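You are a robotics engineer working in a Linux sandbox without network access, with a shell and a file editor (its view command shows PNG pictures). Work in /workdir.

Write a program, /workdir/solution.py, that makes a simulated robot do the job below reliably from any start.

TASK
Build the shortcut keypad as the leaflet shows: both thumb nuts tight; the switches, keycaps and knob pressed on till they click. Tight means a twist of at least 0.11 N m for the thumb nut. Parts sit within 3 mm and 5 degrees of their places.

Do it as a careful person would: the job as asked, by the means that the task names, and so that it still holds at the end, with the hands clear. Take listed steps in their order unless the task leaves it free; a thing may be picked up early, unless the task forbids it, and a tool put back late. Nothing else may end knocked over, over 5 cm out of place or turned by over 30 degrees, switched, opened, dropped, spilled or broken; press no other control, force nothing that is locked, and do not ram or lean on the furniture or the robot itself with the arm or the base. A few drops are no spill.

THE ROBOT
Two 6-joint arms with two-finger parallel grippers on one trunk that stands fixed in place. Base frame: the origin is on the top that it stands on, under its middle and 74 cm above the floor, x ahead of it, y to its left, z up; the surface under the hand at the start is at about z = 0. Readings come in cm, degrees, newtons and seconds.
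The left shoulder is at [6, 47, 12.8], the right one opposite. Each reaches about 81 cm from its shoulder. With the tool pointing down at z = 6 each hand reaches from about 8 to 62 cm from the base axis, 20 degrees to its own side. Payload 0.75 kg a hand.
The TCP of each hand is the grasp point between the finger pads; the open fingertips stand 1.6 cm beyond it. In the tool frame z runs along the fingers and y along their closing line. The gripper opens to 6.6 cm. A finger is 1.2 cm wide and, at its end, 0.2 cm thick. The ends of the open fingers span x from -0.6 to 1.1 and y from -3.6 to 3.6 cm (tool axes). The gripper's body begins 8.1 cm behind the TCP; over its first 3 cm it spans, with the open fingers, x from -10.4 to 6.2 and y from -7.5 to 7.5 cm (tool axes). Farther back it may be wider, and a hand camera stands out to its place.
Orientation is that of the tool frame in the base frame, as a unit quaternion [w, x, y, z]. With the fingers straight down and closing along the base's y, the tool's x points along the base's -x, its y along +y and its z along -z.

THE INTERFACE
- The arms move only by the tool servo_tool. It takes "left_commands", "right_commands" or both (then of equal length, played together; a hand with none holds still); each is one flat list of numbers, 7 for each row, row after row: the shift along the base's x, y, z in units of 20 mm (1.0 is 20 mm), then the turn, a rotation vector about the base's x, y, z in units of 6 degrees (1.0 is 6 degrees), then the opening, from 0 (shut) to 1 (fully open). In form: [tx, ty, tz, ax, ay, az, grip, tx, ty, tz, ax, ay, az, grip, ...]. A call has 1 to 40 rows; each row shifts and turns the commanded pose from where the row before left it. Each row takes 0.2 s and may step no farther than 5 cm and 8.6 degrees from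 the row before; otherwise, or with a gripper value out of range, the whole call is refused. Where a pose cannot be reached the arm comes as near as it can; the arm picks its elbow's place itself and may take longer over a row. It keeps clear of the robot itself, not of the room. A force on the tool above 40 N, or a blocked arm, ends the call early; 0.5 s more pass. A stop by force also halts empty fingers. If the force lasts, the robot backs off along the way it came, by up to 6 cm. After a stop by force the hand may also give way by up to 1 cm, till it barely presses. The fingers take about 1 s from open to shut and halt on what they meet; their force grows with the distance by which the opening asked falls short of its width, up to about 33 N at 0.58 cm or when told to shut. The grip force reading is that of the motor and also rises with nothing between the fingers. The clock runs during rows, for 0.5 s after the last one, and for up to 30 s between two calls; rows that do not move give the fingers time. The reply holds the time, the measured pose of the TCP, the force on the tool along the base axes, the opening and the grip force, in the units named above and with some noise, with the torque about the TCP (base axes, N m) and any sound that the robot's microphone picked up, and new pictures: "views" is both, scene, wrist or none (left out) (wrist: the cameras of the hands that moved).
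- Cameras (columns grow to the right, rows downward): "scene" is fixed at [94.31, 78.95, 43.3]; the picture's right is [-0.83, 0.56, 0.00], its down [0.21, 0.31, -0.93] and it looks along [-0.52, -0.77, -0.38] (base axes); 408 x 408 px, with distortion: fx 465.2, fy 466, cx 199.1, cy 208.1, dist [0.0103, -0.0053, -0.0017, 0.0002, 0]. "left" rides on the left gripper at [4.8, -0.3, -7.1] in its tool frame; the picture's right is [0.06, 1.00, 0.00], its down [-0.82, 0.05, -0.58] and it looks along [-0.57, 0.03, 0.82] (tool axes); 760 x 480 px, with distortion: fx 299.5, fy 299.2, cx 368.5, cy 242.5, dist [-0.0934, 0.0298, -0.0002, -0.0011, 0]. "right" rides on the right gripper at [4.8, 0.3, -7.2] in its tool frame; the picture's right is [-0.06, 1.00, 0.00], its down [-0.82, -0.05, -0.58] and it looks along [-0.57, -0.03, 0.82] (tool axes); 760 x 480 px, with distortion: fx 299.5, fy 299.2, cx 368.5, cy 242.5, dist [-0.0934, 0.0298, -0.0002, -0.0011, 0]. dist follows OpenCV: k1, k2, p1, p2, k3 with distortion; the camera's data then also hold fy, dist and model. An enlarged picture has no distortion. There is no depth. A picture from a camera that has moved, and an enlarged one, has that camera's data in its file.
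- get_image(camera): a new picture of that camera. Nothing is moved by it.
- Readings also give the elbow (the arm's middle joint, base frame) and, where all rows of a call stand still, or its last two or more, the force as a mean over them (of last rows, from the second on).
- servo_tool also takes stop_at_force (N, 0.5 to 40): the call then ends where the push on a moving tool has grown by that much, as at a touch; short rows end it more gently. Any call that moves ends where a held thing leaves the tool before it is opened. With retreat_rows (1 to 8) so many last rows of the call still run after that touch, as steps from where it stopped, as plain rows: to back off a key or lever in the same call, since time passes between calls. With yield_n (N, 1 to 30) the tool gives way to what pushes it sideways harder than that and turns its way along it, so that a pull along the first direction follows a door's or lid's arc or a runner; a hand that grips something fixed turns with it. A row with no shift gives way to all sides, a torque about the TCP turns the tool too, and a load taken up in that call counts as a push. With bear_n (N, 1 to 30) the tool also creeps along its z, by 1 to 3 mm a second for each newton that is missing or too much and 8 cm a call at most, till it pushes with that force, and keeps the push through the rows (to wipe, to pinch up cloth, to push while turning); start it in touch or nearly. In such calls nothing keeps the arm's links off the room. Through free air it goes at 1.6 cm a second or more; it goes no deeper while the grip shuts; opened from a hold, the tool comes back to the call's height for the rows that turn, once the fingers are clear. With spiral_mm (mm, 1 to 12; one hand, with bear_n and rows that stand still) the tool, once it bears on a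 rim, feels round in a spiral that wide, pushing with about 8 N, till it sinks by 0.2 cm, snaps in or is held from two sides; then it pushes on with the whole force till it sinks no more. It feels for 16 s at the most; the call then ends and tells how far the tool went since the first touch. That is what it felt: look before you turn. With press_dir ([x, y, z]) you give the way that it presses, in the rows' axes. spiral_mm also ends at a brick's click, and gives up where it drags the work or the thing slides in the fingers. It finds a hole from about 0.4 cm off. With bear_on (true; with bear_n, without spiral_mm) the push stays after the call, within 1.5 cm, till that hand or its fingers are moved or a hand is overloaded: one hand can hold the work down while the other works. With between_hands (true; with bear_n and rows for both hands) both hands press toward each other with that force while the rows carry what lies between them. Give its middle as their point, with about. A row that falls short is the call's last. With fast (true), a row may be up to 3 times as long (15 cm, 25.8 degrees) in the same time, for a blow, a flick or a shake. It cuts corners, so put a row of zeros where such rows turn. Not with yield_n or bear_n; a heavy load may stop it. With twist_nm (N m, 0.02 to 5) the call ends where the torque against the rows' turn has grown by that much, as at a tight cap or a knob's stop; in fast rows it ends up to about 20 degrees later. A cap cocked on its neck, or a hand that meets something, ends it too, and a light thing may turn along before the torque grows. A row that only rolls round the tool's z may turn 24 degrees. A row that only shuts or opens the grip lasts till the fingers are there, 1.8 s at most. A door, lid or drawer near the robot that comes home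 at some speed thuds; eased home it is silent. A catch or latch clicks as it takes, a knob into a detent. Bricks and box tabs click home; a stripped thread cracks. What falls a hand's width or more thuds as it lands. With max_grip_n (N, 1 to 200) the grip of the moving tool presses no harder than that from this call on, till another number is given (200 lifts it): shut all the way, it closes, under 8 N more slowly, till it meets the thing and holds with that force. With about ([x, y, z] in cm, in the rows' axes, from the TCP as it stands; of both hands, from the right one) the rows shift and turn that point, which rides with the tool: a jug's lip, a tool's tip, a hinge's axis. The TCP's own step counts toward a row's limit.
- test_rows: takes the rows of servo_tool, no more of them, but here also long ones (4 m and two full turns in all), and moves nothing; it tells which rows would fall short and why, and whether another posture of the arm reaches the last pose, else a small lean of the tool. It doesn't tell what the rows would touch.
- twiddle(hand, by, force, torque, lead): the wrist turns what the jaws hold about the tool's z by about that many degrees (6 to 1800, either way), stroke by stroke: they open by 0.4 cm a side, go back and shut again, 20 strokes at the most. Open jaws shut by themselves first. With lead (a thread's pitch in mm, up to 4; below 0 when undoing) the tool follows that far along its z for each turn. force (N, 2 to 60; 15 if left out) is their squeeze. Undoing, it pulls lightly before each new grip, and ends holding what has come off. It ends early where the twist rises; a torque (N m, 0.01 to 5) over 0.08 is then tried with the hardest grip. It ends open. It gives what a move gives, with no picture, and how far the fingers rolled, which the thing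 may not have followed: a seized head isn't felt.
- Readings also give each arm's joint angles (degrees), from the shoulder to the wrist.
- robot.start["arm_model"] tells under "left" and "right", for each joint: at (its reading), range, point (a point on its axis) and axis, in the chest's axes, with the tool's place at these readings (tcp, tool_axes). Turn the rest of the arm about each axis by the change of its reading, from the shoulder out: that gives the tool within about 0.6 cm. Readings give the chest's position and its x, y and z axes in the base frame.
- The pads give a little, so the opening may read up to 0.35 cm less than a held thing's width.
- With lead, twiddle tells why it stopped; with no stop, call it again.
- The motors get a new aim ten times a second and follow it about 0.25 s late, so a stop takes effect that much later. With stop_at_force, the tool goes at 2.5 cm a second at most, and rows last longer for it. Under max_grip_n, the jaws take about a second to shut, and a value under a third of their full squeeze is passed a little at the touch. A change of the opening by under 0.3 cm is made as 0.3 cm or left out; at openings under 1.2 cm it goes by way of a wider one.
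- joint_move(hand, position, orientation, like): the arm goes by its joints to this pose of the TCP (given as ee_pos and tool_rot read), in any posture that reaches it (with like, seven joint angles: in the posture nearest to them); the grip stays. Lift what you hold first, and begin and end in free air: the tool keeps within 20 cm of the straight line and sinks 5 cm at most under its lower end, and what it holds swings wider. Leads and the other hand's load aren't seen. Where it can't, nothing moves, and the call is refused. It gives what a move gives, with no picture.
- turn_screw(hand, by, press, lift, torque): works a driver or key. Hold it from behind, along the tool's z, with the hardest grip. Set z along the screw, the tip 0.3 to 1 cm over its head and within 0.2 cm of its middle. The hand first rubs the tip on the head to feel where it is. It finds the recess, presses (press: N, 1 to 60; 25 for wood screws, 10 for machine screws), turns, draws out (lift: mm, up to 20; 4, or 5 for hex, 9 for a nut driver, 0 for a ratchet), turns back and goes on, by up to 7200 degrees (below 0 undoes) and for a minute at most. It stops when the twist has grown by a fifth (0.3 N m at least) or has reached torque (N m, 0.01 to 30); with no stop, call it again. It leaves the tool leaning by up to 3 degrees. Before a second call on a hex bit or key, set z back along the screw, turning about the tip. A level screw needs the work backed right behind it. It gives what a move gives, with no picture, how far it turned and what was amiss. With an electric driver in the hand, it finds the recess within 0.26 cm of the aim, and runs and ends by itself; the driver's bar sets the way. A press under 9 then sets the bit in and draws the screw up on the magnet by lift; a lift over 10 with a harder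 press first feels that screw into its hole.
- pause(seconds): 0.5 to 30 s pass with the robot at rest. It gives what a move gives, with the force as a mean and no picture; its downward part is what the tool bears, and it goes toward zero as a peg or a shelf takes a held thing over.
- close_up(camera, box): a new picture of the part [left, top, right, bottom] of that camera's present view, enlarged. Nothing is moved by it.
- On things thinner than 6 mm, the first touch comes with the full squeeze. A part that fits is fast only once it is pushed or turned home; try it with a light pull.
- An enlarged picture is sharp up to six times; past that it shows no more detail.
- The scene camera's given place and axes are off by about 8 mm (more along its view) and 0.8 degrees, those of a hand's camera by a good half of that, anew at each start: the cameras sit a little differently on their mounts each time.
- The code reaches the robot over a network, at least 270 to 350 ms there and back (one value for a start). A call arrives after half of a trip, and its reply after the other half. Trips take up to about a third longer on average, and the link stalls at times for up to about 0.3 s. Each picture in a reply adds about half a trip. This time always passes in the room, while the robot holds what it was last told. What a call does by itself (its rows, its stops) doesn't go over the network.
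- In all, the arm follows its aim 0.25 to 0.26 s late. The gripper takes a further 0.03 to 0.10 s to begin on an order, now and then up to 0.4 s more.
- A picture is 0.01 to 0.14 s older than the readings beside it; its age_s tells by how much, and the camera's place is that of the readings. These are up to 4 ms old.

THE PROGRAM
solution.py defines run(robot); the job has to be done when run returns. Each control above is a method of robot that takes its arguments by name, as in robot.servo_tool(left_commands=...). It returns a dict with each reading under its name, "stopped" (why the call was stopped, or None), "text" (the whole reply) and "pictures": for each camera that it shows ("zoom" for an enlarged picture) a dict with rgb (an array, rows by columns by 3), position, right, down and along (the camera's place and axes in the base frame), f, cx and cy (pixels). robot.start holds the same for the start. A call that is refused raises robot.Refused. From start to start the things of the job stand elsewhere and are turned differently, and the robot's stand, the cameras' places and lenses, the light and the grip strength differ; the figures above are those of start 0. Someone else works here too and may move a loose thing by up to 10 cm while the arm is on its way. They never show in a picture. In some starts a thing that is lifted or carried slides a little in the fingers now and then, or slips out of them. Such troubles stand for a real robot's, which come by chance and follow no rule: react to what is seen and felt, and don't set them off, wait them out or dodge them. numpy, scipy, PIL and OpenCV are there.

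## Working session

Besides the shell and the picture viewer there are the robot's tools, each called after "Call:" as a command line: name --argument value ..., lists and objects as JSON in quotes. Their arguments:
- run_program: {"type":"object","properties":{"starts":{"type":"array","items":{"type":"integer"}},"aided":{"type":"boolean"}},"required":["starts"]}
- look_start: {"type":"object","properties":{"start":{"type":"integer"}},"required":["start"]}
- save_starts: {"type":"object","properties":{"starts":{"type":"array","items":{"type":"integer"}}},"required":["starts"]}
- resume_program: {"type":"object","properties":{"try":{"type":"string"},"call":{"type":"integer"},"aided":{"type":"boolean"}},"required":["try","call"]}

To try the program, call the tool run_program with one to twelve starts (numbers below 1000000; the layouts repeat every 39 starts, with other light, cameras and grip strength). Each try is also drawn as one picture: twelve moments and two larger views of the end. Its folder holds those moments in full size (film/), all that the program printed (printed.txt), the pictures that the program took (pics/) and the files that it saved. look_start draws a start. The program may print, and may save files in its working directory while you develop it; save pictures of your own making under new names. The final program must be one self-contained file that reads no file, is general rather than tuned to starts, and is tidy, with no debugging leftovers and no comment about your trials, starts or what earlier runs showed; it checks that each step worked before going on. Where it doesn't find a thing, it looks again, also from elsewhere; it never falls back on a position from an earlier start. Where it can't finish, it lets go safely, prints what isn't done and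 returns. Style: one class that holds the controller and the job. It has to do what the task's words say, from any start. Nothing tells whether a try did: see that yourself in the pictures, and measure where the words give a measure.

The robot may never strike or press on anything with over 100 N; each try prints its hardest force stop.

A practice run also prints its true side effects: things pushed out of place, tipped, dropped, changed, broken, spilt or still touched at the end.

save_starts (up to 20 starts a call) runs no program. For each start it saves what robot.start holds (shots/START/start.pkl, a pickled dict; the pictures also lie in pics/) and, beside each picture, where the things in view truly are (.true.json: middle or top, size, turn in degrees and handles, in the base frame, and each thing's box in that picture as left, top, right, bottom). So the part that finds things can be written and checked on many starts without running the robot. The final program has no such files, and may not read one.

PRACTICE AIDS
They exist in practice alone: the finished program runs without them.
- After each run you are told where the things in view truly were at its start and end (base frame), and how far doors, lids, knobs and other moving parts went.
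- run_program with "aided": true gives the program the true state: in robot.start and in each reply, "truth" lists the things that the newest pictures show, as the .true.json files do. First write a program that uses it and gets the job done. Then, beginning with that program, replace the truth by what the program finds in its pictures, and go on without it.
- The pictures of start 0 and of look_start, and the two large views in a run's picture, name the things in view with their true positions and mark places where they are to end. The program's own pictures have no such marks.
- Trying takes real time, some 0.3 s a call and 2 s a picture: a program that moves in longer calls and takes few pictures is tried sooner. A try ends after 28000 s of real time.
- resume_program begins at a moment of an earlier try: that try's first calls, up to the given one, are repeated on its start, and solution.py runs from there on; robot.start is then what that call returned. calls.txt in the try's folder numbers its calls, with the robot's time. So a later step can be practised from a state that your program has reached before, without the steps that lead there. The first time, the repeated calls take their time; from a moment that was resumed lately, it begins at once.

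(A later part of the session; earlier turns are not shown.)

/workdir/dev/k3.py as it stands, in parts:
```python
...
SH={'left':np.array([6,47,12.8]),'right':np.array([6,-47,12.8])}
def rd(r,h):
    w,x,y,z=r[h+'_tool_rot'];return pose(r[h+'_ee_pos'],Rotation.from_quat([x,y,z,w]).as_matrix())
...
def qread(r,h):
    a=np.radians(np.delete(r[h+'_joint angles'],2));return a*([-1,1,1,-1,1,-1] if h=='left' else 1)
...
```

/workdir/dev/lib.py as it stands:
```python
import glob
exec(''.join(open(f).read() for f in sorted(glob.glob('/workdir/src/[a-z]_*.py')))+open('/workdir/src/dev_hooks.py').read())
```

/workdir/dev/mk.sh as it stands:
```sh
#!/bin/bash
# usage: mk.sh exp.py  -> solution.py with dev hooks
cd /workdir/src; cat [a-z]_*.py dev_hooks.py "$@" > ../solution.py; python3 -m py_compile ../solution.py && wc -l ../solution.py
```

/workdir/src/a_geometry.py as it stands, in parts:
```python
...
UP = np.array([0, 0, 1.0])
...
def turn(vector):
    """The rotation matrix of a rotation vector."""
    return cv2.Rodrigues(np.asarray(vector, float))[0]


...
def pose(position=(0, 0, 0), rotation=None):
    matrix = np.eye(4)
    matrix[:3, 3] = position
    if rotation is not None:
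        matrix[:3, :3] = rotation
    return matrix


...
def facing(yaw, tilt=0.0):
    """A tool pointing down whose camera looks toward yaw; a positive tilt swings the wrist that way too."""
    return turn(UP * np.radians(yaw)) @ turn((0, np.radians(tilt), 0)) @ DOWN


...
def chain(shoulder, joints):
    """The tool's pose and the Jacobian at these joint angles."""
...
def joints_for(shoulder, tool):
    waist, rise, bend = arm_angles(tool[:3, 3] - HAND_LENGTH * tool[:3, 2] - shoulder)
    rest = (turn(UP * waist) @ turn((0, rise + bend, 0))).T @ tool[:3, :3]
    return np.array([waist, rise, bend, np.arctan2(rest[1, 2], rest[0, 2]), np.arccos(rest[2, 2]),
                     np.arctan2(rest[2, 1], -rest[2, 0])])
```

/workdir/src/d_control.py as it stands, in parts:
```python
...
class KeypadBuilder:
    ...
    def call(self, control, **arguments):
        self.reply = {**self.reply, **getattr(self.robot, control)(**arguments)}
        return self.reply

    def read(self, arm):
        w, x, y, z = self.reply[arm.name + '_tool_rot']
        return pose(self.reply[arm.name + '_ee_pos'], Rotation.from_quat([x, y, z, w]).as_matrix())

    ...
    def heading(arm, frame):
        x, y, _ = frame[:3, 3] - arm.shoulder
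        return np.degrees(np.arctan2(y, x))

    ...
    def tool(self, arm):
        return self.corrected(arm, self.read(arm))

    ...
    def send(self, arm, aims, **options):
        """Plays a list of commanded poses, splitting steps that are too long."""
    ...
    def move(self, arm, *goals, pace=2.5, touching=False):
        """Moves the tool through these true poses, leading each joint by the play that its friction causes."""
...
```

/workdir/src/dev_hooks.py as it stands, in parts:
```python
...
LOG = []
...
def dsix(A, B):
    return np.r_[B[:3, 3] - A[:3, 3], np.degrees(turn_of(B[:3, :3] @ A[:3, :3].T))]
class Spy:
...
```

```bash
cd /workdir/dev; cat > k4.py <<'E'
from k3 import *
R=[r for n,k,r in L if r['t']>80]
for key in('right_ee_pos','right_tool_rot','right_elbow','right_joint angles','right_contact_force','right_moment'):
    a=np.array([r[key] for r in R]);print(key,np.diff(a,axis=0).std(0).round(4).tolist(),(a[-1]-a[0]).round(3).tolist())
for h in('right','left'):
    aim=pose(np.array(st[h+'_ee_pos'])-(0,0,.0),facing(0));aim=rd(st,h);pq=qread(st,h)
    for n,k,r in L:
        if h+'_commands' not in k: continue
        rows=np.reshape(k[h+'_commands'],(-1,7))
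        for row in rows: aim=pose(aim[:3,3]+2*row[:3],turn(np.radians(6*row[3:6]))@aim[:3,:3])
        if r['stopped'] or 'bear_n' in k: break
        q=qread(r,h);qc=joints_for(SH[h],aim)
        print(r['t'],len(rows),'dq',np.degrees(q-pq).round(1),'e',np.degrees(qc-q),'fk',dsix(chain(SH[h],q)[0],rd(r,h)));pq=q
E
python3 k4.py | sed 's/  */ /g' | head -75
```

```text
right_ee_pos [0.0064, 0.0067, 0.0126] [-0.06, -0.16, 0.65]
right_tool_rot [0.0003, 0.0002, 0.0, 0.0002] [0.005, 0.0, 0.0, 0.002]
right_elbow [0.0267, 0.0164, 0.0262] [-0.29, -0.2, 0.1]
right_joint angles [0.0184, 0.0395, 0.0, 0.0187, 0.0131, 0.0184, 0.0131] [-0.2, -0.8, 0.0, 0.0, -0.1, 0.2, -0.1]
right_contact_force [0.7096, 0.6972, 0.749] [-5.5, -4.6, 0.6]
right_moment [0.0288, 0.033, 0.0312] [-0.12, 0.02, 0.07]
2.5 8 dq [ -7. 21.9 -39.8 0.1 17.2 -6.9] e [-0.17 -0.77 2.96 -0.16 -0.93 -0.41] fk [ 0.01 0.02 -0.02 0.01 -0.02 -0.04]
4.6 6 dq [ -1.3 -2.2 13.4 0.2 -10. -1.2] e [-0.07 -2.25 0.78 -0.36 -0.42 -0.38] fk [-0.01 -0.02 0.02 0.04 0.03 -0.1 ]
8.9 17 dq [ -3.3 -12.9 43. 10.5 -40.4 83.6] e [-0.81 -1.7 0.5 1.98 -1.08 -1.47] fk [-0.02 -0.02 -0.02 -0.1 0.13 -0.07]
10.8 5 dq [-0.9 -0.8 -2.4 1.2 3.3 -1.3] e [-0.69 -1.8 -0.17 1.99 -0.76 -1.56] fk [-0. 0.02 -0. 0.07 -0.07 -0.01]
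12.9 6 dq [ 0.8 1. 3.2 0.2 -4.5 -0.6] e [-0.35 1.02 0.03 1.8 -1.06 -1.39] fk [-0.02 -0.03 -0. -0.04 0.03 0.04]
14.6 4 dq [-0.6 0.1 -0.1 0.2 -0.5 -0.1] e [-0.64 1.03 -0.91 1.61 -0.56 -1.23] fk [ 0.01 -0.05 0.03 -0.08 0. -0.08]
16.2 4 dq [ 0. 0.2 -0.7 0. 0.8 0.2] e [-0.31 0.95 -0.71 1.6 -0.47 -1.44] fk [-0.02 0.02 0.01 -0.09 0.03 -0.01]
17.9 4 dq [ 0. 0.2 0.6 0. -1. -0.3] e [-0.63 1. 0.05 1.61 -0.93 -1.54] fk [ 0.02 0.01 0.01 -0.09 0.03 -0.04]
20.0 6 dq [ 1. 1.6 -7.8 -1.7 5.9 2. ] e [-0.45 0.39 0.23 1.42 -0.84 -1.11] fk [-0.01 -0.01 0.02 -0.07 -0.04 -0.09]
22.1 6 dq [-0.7 -2.1 7.1 1.5 -5.1 -1.4] e [-0.88 -1.87 0.67 2.07 -1.09 -1.98] fk [ 0.02 -0.04 -0.05 -0.09 0.13 -0.08]
23.8 4 dq [-0.4 0. 0.7 0.3 -0.2 -0.6] e [-0.69 0.85 0.07 1.74 -0.9 -1.69] fk [ 0.07 -0.03 0.01 -0.04 -0.03 -0.11]
25.6 4 dq [-0.1 -0.1 -0.8 0.2 0.2 -0.3] e [-0.32 -1.86 0.24 1.57 -1.07 -1.55] fk [-0.01 0.01 -0.02 -0.09 -0.01 0.06]
27.2 4 dq [ 0. 0. 2. 0. -1.4 -0.2] e [-0.36 1.25 -0.73 1.55 -0.43 -1.18] fk [ 0.04 -0.01 0.03 -0.02 -0.09 -0.21]
29.3 6 dq [ 0.7 -1.8 -2.1 -0.6 3.8 1.8] e [-0.33 -1.91 -0.18 1.4 -0.51 -1.34] fk [-0.01 0.02 0.02 -0.02 -0.01 -0.09]
31.4 6 dq [-0.3 2.3 0.3 -0.3 -2.1 -0.8] e [-0.76 0.72 0.27 1.69 -1.06 -1.84] fk [ 0.02 -0.06 -0.02 0.06 -0.04 -0.14]
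33.1 4 dq [ 0.2 -0.5 0.1 0.5 0. -0.3] e [-0.53 -2.23 0.99 2.01 -1.44 -1.66] fk [ 0.04 -0. 0.06 0.09 -0.03 -0.1 ]
34.8 4 dq [ 0. -0.5 0.4 0.2 -0.3 0.1] e [-0.86 -1.86 0.94 1.82 -1.36 -1.5 ] fk [ 0. -0.06 -0.05 -0.14 0.14 -0.05]
36.5 4 dq [-0.1 0.6 1. 0.1 -1.1 -0.3] e [-0.76 0.8 0.58 1.7 -1.18 -1.68] fk [ 0.03 -0.05 -0.05 -0.06 0.06 -0.11]
38.6 6 dq [-0.3 -3.1 -0.4 -0.8 3.2 0.6] e [-0.54 -1.85 0.3 1.78 -0.98 -1.32] fk [ 0.01 0.01 0.06 -0.02 -0.08 -0.01]
40.7 6 dq [ 0.1 3.2 -0.8 0.9 -2.1 -0.6] e [-0.46 0.83 0.09 1.63 -1.2 -1.49] fk [ 0.01 -0.04 -0.01 -0.12 0.06 -0.11]
42.4 4 dq [-0.2 0. -0.2 0.1 0. -0.2] e [-0.52 -1.93 0.21 1.56 -1.18 -1.36] fk [ 0. -0.02 0. -0.07 -0.06 -0.03]
44.0 4 dq [ 0. -0.1 0. -0.2 0. 0.1] e [-0.22 -1.88 0.77 1.35 -1.19 -1.01] fk [ 0. -0.02 0.01 -0.07 0.04 0.01]
45.7 4 dq [ 0. 0.4 0.9 -0.2 -0.8 0. ] e [-0.28 0.8 0.39 1.53 -1.19 -1.32] fk [-0.01 -0. -0. -0.05 -0.01 -0.02]
48.0 7 dq [ 1.3 0.4 -5.4 -0.8 4.7 2.4] e [-0.35 0.8 -0.46 1.57 -0.63 -1.08] fk [ 0.02 -0.04 0.01 0.02 -0.05 -0.07]
49.9 5 dq [-1.1 -1. 4.7 0.6 -3.8 -1.8] e [-0.66 -1.63 0.35 1.96 -1.2 -1.8 ] fk [-0.04 0.05 -0. -0.06 0.09 0.02]
51.6 4 dq [ 0. 0.4 0.1 0.3 -0.5 -0.4] e [-0.27 0.82 -0.55 1.64 -0.72 -1.38] fk [-0.03 0.02 0.05 0.08 -0.01 -0.02]
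53.3 4 dq [ 0.1 -0.4 -0.1 0. 0.5 0.3] e [-0.79 -1.59 -0.37 1.66 -0.76 -1.53] fk [ 0.06 -0.03 -0.01 -0.03 0.01 -0.09]
55.0 4 dq [-0.2 0.6 0.8 0.1 -1.3 -0.5] e [-0.53 0.83 0.12 1.54 -0.86 -1.45] fk [-0.01 0.02 0.04 0.04 0.03 -0.07]
57.2 6 dq [-0.6 -2.3 -2.3 -0.4 4.2 0.1] e [-0.65 -1.73 0.45 1.55 -1.02 -1.26] fk [ 0.01 -0.07 -0.05 -0.16 0.12 -0.07]
59.3 6 dq [ 0.7 1.8 1.7 -0.1 -3.1 0.1] e [-0.37 1.04 0.15 1.95 -1.06 -1.16] fk [-0.01 0.04 0.04 0.01 -0.09 -0.06]
61.0 4 dq [ 0.1 -0.2 0.3 0.4 -0.3 0. ] e [-0.41 -1.64 0.17 1.57 -0.75 -1.06] fk [ 0.03 -0.01 -0.04 -0.06 -0.02 -0.05]
62.7 4 dq [-0.2 -0.2 0. 0. 0. -0.3] e [-0.53 -1.52 0.34 1.56 -0.74 -1.21] fk [-0.03 0. -0.06 -0.12 0.12 -0.07]
64.4 4 dq [ 0. 0.9 0.1 -0.2 -0.3 0.5] e [-0.33 0.72 0.47 1.76 -1.29 -1.56] fk [ 0.02 0.03 0.01 0.01 -0.03 0.06]
68.7 17 dq [-10.3 -21.8 15.7 -11.8 14.5 -96.6] e [ 0.15 -1.2 0.25 -0.72 -0.29 0.4 ] fk [-0. -0.02 0.03 0.03 -0.06 -0.08]
71.2 8 dq [ 7.1 13.9 -17.4 -0.2 4.1 7.2] e [-0.02 0.46 -0.87 0.18 0.35 0.05] fk [ 0.02 0.03 0.04 0. -0.1 -0.01]
74.0 10 dq [ -5.7 -23.6 44. 0.9 -21.3 -6.3] e [-0.31 -0.74 0.26 0.17 -0.29 -0.36] fk [ 0.04 -0. -0. -0.04 -0.05 0.17]
76.8 9 dq [ -0.1 6.9 14. -1. -21.6 0.1] e [ 0.34 1.28 0.03 -0.44 -0.39 0.73] fk [-0.01 0.01 -0.01 -0.01 -0.07 0.09]
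78.6 5 dq [-1. -2.5 -1.4 -0.3 4.2 -0.5] e [-0.3 -0.35 -0.74 -0.15 -0.11 -0.22] fk [ 0. -0.02 0. 0.02 -0.02 0. ]
80.7 6 dq [ 1.9 3.1 1.5 0.4 -4.4 2.1] e [-0.2 1.6 -0.45 0.37 -0.25 -0.34] fk [-0.03 -0.01 0. -0.04 -0.07 0.03]
82.4 4 dq [-0.5 0.3 0. 0.5 -0.1 -1.2] e [-0.05 1.42 -1.18 -0.13 -0.14 0.17] fk [ 0.03 0.03 -0. -0.04 -0.09 0.06]
84.1 4 dq [-0.1 -0.3 0. -0.2 0. -0.1] e [-0.17 -0.22 -1.08 0.06 -0.15 -0.07] fk [ 0.06 0.01 0.04 -0.07 -0.18 -0.05]
85.8 4 dq [ 0.3 0.7 0.1 0.1 -0.8 0.3] e [-0.15 1.63 -0.29 -0.04 -0.32 0.03] fk [-0.01 -0. -0.02 -0.02 -0.01 0.12]
87.8 6 dq [-0.9 -1.3 -3.9 0.1 5.3 -1. ] e [-0.15 -0.14 -0.95 -0.12 -0.1 0.11] fk [ 0.07 0.01 -0. 0.07 -0.15 0.06]
90.0 6 dq [ 0.8 1.3 2.8 -0.4 -4. 1. ] e [-0.11 1.21 0.21 -0.2 -0.6 0.18] fk [ 0.01 -0.05 -0.03 -0.05 0.02 0.06]
91.6 4 dq [ 0.1 -0.2 0.5 -0.3 -0.2 0.2] e [-0.01 -0.37 -0.05 0.1 -0.41 0.27] fk [ 0.01 -0. 0.03 -0.02 0.02 0. ]
93.3 4 dq [-0.1 -0.4 0.3 0.8 -0.4 0.2] e [-0.12 -0.05 -0.3 -0.05 -0.01 -0.27] fk [-0. -0.02 -0.02 0.08 -0.1 0.16]
95.0 4 dq [ 0. 0.8 0.4 -0.5 -0.9 -0.2] e [ 0.03 1.21 -0.18 -0.17 -0.31 0.1 ] fk [ 0.05 -0.01 0. 0.01 -0.13 0.03]
97.3 7 dq [ 0.8 -6.3 1.4 -0.3 4.5 0.9] e [ 0.05 0.02 -0.41 0.15 0.3 -0.04] fk [ 0.04 0.02 0.02 0. -0.08 -0.01]
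99.4 6 dq [-0.8 5.6 -1.6 0. -3.6 -0.7] e [-0.03 1.46 -1.41 0.13 0. -0.1 ] fk [-0. 0.01 -0.05 0.1 0.06 0.07]
101.1 4 dq [ 0.4 0.1 -0.5 0.1 0. 0.3] e [-0.14 1.36 -1.2 0.31 0. -0.46] fk [-0.03 -0.01 -0.02 -0.08 -0.02 0.02]
102.8 4 dq [-0.2 0. -0.1 0.5 0.2 -0.5] e [-0.08 1.5 -1.29 -0.19 0.31 -0.13] fk [-0.04 0.01 -0.03 0.1 -0.08 -0.01]
104.5 4 dq [-0.1 0.5 0.4 -0.5 -0.7 0.3] e [ 0.17 1.57 -0.32 -0.09 -0.36 -0.12] fk [ 0.01 0.03 0. -0.03 -0.03 0.12]
106.5 6 dq [ 1.6 -4.4 -0.4 0.1 4.8 1. ] e [ 0.38 -0.13 -0.98 -0.16 0.08 0.68] fk [ 0.01 -0.01 -0.02 -0.09 0.01 0.05]
108.6 6 dq [-1.8 3.9 0.1 0.1 -3.9 -1.8] e [ 0.02 1.49 -1.17 -0.29 -0.37 0.53] fk [-0. -0.02 0.01 0.01 -0.02 0.09]
110.3 4 dq [ 0.8 0.2 -0.2 -0.4 -0.1 1.5] e [-0.01 1.5 -1.2 0.12 -0.26 -0.11] fk [-0.01 0.03 -0.04 -0. 0.1 0. ]
112.0 4 dq [ 0. 0. 0. 0.1 0. -0.1] e [-0.23 -0.13 -0.23 0.32 -0.27 -0.46] fk [-0. -0.01 -0.01 -0.07 0.03 -0.04]
113.7 4 dq [-0.1 0.3 0.8 0.6 -1.4 -0.3] e [-0.13 1.67 -0.55 0.02 0.03 -0.42] fk [ 0. 0.02 -0.03 0.04 -0. 0.08]
115.8 6 dq [-2.1 -0.6 -4.8 0. 5.8 -2.6] e [-0.18 -0.21 -1.11 -0.17 0.2 -0.12] fk [ 0.02 0.02 -0.02 0.03 -0.08 0.02]
117.8 6 dq [ 1.3 0. 4. 0. -4. 1.2] e [ 0.06 1.65 -0.23 -0.16 -0.61 0.44] fk [-0.02 0. -0.02 0.03 -0.09 0.05]
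119.5 4 dq [ 0.2 0.1 0.2 0. -0.5 0.6] e [-0. 1.47 -0.26 -0.16 -0.31 0.16] fk [-0. 0.02 -0.01 0.04 -0.05 -0.01]
121.2 4 dq [-0.2 0. 0.1 -0.1 0. -0.2] e [-0.03 -0.21 -0.28 -0.07 -0.31 -0.15] fk [ 0.02 -0.03 0.01 -0.07 -0.06 0.05]
122.9 4 dq [ 0.1 0.6 0.2 0. -0.8 0. ] e [ 0.17 1.42 -0.07 -0.06 -0.51 0.51] fk [ 0.03 -0. 0.01 -0.07 -0.06 0.07]
125.0 6 dq [ 0.9 -2.3 -2.7 0.1 5.2 0.8] e [ 0.27 -0.38 -0.85 -0.14 -0.05 0.66] fk [ 0.04 0.03 -0.01 -0.03 -0.17 0.01]
127.1 6 dq [-0.9 1.8 2.2 0. -4.1 -0.8] e [-0.24 1.38 0. -0.16 -0.63 -0.22] fk [ 0.03 0.01 -0.02 0.03 -0.09 0.12]
128.8 4 dq [-0.4 0.2 -0.2 0.1 -0.1 -0.5] e [-0.02 1.45 -0.98 -0.27 -0.51 0.15] fk [-0. -0.01 0.01 0.03 -0.08 0.07]
130.5 4 dq [ 0.4 0. 0.3 -0.5 -0.3 0.9] e [ 0.04 1.49 -0.37 -0. -0.22 0.17] fk [-0.06 0.02 -0.03 0.02 0.01 -0.04]
132.2 4 dq [ 0. 0.4 0.5 0. -1.1 -0.2] e [ 0.13 1.6 -0.48 -0.01 -0.18 0.08] fk [-0.01 -0.01 0.01 -0.09 -0.05 -0.01]
137.5 2 dq [ 0. 0.3 0.2 0. -0.1 0. ] e [ 0.13 1.3 -0.68 -0.01 -0.08 0.08] fk [ 0.04 -0.03 0.03 -0.1 -0.15 -0.01]
139.2 4 dq [-0.1 -1. -0.5 0.1 1.2 0.3] e [ 0.35 -0.17 -1.14 -0.1 0.34 0.22] fk [-0.01 0.01 -0.01 0.01 0.03 0.1 ]
```

```bash
cd /workdir/src; cat > x2.py <<'E'
def run(robot):
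    robot = Spy(robot); b = KeypadBuilder(robot); arm = b.left
    s = b.tool(arm); b.move(arm, pose((32, 28, 20), facing(0)), pose((32, 28, 7), facing(0)))
    r = b.call('servo_tool', left_commands=[0, 0, -.5, 0, 0, 0, 1], stop_at_force=.5); print(r['stopped'])
    arm.aim = b.read(arm)
    az = np.radians(b.heading(arm, arm.aim)); rad = np.array([np.cos(az), np.sin(az), 0]); lat = np.cross(UP, rad)
    def st(tag, dp=np.zeros(3), dr=np.zeros(3), joint=None):
        if joint is None: aim = pose(arm.aim[:3, 3] + dp, turn(np.radians(dr)) @ arm.aim[:3, :3])
        else: aim = chain(arm.shoulder, joints_for(arm.shoulder, arm.aim) + np.radians(joint))[0]
        b.send(arm, [aim])
        qc = np.degrees(joints_for(arm.shoulder, arm.aim)); q = np.delete(b.reply['left_joint angles'], 2) * [-1, 1, 1, -1, 1, -1]
        print(tag, 'q', q, 'e', qc - q, 'err', dsix(arm.aim, b.read(arm)), b.reply['left_contact_force'])
    st('0'); st('0')
    for tag, ax in (('yaw', UP), ('lat', rad), ('pitch', lat)):
        for sg in [1] * 7 + [-1] * 7: st(tag + str(sg), dr=ax * .2 * sg)
        for sg in (3, 0, 0, -3, 0, 0): st(tag + str(sg), dr=ax * sg)
    for tag, ax in (('plat', lat), ('prad', rad)):
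        for sg in [1] * 10 + [-1] * 10: st(tag + str(sg), dp=ax * .04 * sg)
    for sg in (-2, 0, 2, 0, -2, 0, 2, 0): st('sh' + str(sg), joint=np.eye(6)[1] * sg)
    for sg in (-1, 0, 1, 0, -1, 0, 1, 0): st('el' + str(sg), joint=np.eye(6)[2] * sg)
    pickle.dump(LOG, open('log.pkl', 'wb'))
E
../dev/mk.sh x2.py
```

```text
659 ../solution.py
```

Call:
run_program --starts '[1]'

```text
start 1: the program ran to its end; ended at 134 s after 120 calls; force stops 0; side effects: none; picture: runs/007_start1/film.png
truly, at the start (base frame, cm): keypad case middle [43.8, -1.9, 1.6], turned 89.0 degrees; brass weight middle [52.7, -28.0, 0.9], turned 90.0 degrees; keypad board middle [46.7, -27.9, 2.0], turned 90.0 degrees; switch plate middle [39.5, -27.9, 1.5], turned 90.0 degrees; thumb nut middle [53.6, 17.3, 1.1], turned 93.0 degrees; thumb nut middle [53.2, 23.8, 1.1], turned 93.0 degrees; key switch middle [47.7, 16.4, 1.2], turned 93.0 degrees; key switch middle [47.4, 21.4, 1.2], turned 93.0 degrees; key switch middle [47.1, 26.4, 1.2], turned 93.0 degrees; key switch middle [46.8, 31.4, 1.2], turned 93.0 degrees; red keycap middle [41.3, 26.1, 1.0], turned 93.0 degrees; yellow keycap middle [41.9, 16.1, 1.0], turned 93.0 degrees; green keycap middle [41.0, 31.0, 1.0], turned 93.0 degrees; blue keycap middle [41.6, 21.1, 1.0], turned 93.0 degrees; volume knob middle [52.8, 30.8, 1.3], turned 93.0 degrees; leaflet middle [16.0, 0.8, 13.3], turned 90.0 degrees
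truly, at the end (base frame, cm): keypad case middle [43.8, -1.9, 1.6], turned 89.0 degrees; brass weight middle [52.7, -28.0, 0.9], turned 90.0 degrees; keypad board middle [46.7, -27.9, 2.0], turned 90.0 degrees; switch plate middle [39.5, -27.9, 1.5], turned 90.0 degrees; thumb nut middle [53.6, 17.3, 1.1], turned 93.0 degrees; thumb nut middle [53.2, 23.8, 1.1], turned 93.0 degrees; key switch middle [47.7, 16.4, 1.2], turned 93.0 degrees; key switch middle [47.4, 21.4, 1.2], turned 93.0 degrees; key switch middle [47.1, 26.4, 1.2], turned 93.0 degrees; key switch middle [46.8, 31.4, 1.2], turned 93.0 degrees; red keycap middle [41.3, 26.1, 1.0], turned 93.0 degrees; yellow keycap middle [41.9, 16.1, 1.0], turned 93.0 degrees; green keycap middle [41.0, 31.0, 1.0], turned 93.0 degrees; blue keycap middle [41.6, 21.1, 1.0], turned 93.0 degrees; volume knob middle [52.8, 30.8, 1.3], turned 93.0 degrees; keypad switch tray middle [48.0, 24.0, 0.6], turned 93.0 degrees
 0.13 -0.05  0.07  0.11  0.12 -0.23] [0.5, -0.3, -1.0]
prad-1 q [-35.8   1.5 120.8  -0.5  58.8 -35.7] e [-0.08 -0.32  0.46  0.08 -0.37 -0.41] err [ 0.15 -0.07  0.07  0.11  0.12 -0.23] [3.1, -3.0, -1.0]
sh-2 q [-35.8   0.2 120.8  -0.6  58.8 -35.6] e [-0.08 -1.02  0.46  0.18 -0.37 -0.51] err [ 0.05 -0.04 -0.32  0.49  0.81 -0.23] [4.8, -4.6, -2.0]
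sh0 q [-35.8   0.1 120.8  -0.6  58.8 -35.6] e [-0.08 -0.92  0.46  0.18 -0.37 -0.51] err [ 0.04 -0.04 -0.28  0.37  0.7  -0.23] [4.5, -4.6, -1.9]
sh2 q [-35.8   0.4 120.8  -0.6  58.9 -35.6] e [-0.08  0.78  0.46  0.18 -0.47 -0.51] err [ 0.16 -0.13  0.64 -0.57 -0.57 -0.23] [-0.7, -0.5, 1.8]
sh0 q [-35.8   0.5 120.9  -0.6  58.9 -35.6] e [-0.08  0.68  0.36  0.18 -0.47 -0.51] err [ 0.13 -0.11  0.58 -0.57 -0.46 -0.23] [-0.6, 0.2, 2.7]
sh-2 q [-35.9   0.1 120.9  -0.5  58.9 -35.8] e [ 0.02 -0.92  0.36  0.08 -0.47 -0.31] err [-0.05 -0.03 -0.32  0.6   0.81 -0.23] [6.1, -3.4, -3.4]
sh0 q [-35.9   0.  120.9  -0.5  58.9 -35.8] e [ 0.02 -0.82  0.36  0.08 -0.47 -0.31] err [-0.06 -0.03 -0.3   0.6   0.81 -0.23] [6.1, -2.6, -3.4]
sh2 q [-35.9   0.  121.   -0.4  58.9 -35.9] e [ 0.02  1.18  0.26 -0.02 -0.47 -0.21] err [ 0.07 -0.11  0.79 -0.57 -0.8  -0.23] [2.6, -1.3, 3.1]
sh0 q [-35.9   0.1 121.1  -0.4  58.9 -35.9] e [ 0.02  1.08  0.16 -0.02 -0.47 -0.21] err [ 0.05 -0.09  0.72 -0.57 -0.69 -0.23] [0.9, 0.0, 2.2]
el-1 q [-35.9   0.2 121.1  -0.5  58.9 -35.9] e [ 0.02  0.98 -0.84  0.08 -0.47 -0.21] err [-0.46  0.28  0.24  0.13  0.23 -0.23] [-6.7, 4.5, -0.2]
el0 q [-35.9   0.2 121.   -0.4  58.9 -35.9] e [ 0.02  0.98 -0.74 -0.02 -0.47 -0.21] err [-0.43  0.26  0.26  0.02  0.12 -0.23] [-5.9, 3.5, -0.8]
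el1 q [-35.9   0.3 121.   -0.4  58.9 -35.9] e [ 0.02  0.88  0.26 -0.02 -0.47 -0.21] err [ 0.1  -0.11  0.67 -0.46 -0.57 -0.23] [-0.2, -0.5, 3.2]
el0 q [-35.9   0.3 121.   -0.4  58.9 -35.9] e [ 0.02  0.88  0.26 -0.02 -0.47 -0.21] err [ 0.08 -0.1   0.64 -0.46 -0.57 -0.23] [0.7, 0.6, 2.5]
el-1 q [-35.9   0.4 120.7  -0.4  58.9 -35.9] e [ 0.02  0.78 -0.44 -0.02 -0.47 -0.21] err [-0.29  0.16  0.27  0.02  0.12 -0.23] [-7.1, 4.9, -0.8]
el0 q [-35.9   0.4 120.6  -0.4  58.9 -35.9] e [ 0.02  0.78 -0.34 -0.02 -0.47 -0.21] err [-0.25  0.13  0.3   0.02  0.01 -0.23] [-6.5, 5.0, 0.0]
el1 q [-35.9   0.4 121.   -0.4  58.7 -35.9] e [ 0.02  0.78  0.26 -0.02 -0.27 -0.21] err [ 0.1  -0.09  0.53 -0.46 -0.57 -0.23] [1.2, -1.2, 5.0]
el0 q [-35.9   0.4 121.1  -0.4  58.7 -35.9] e [ 0.02  0.78  0.16 -0.02 -0.27 -0.21] err [ 0.08 -0.07  0.51 -0.46 -0.57 -0.23] [0.3, 0.3, 4.0]
```

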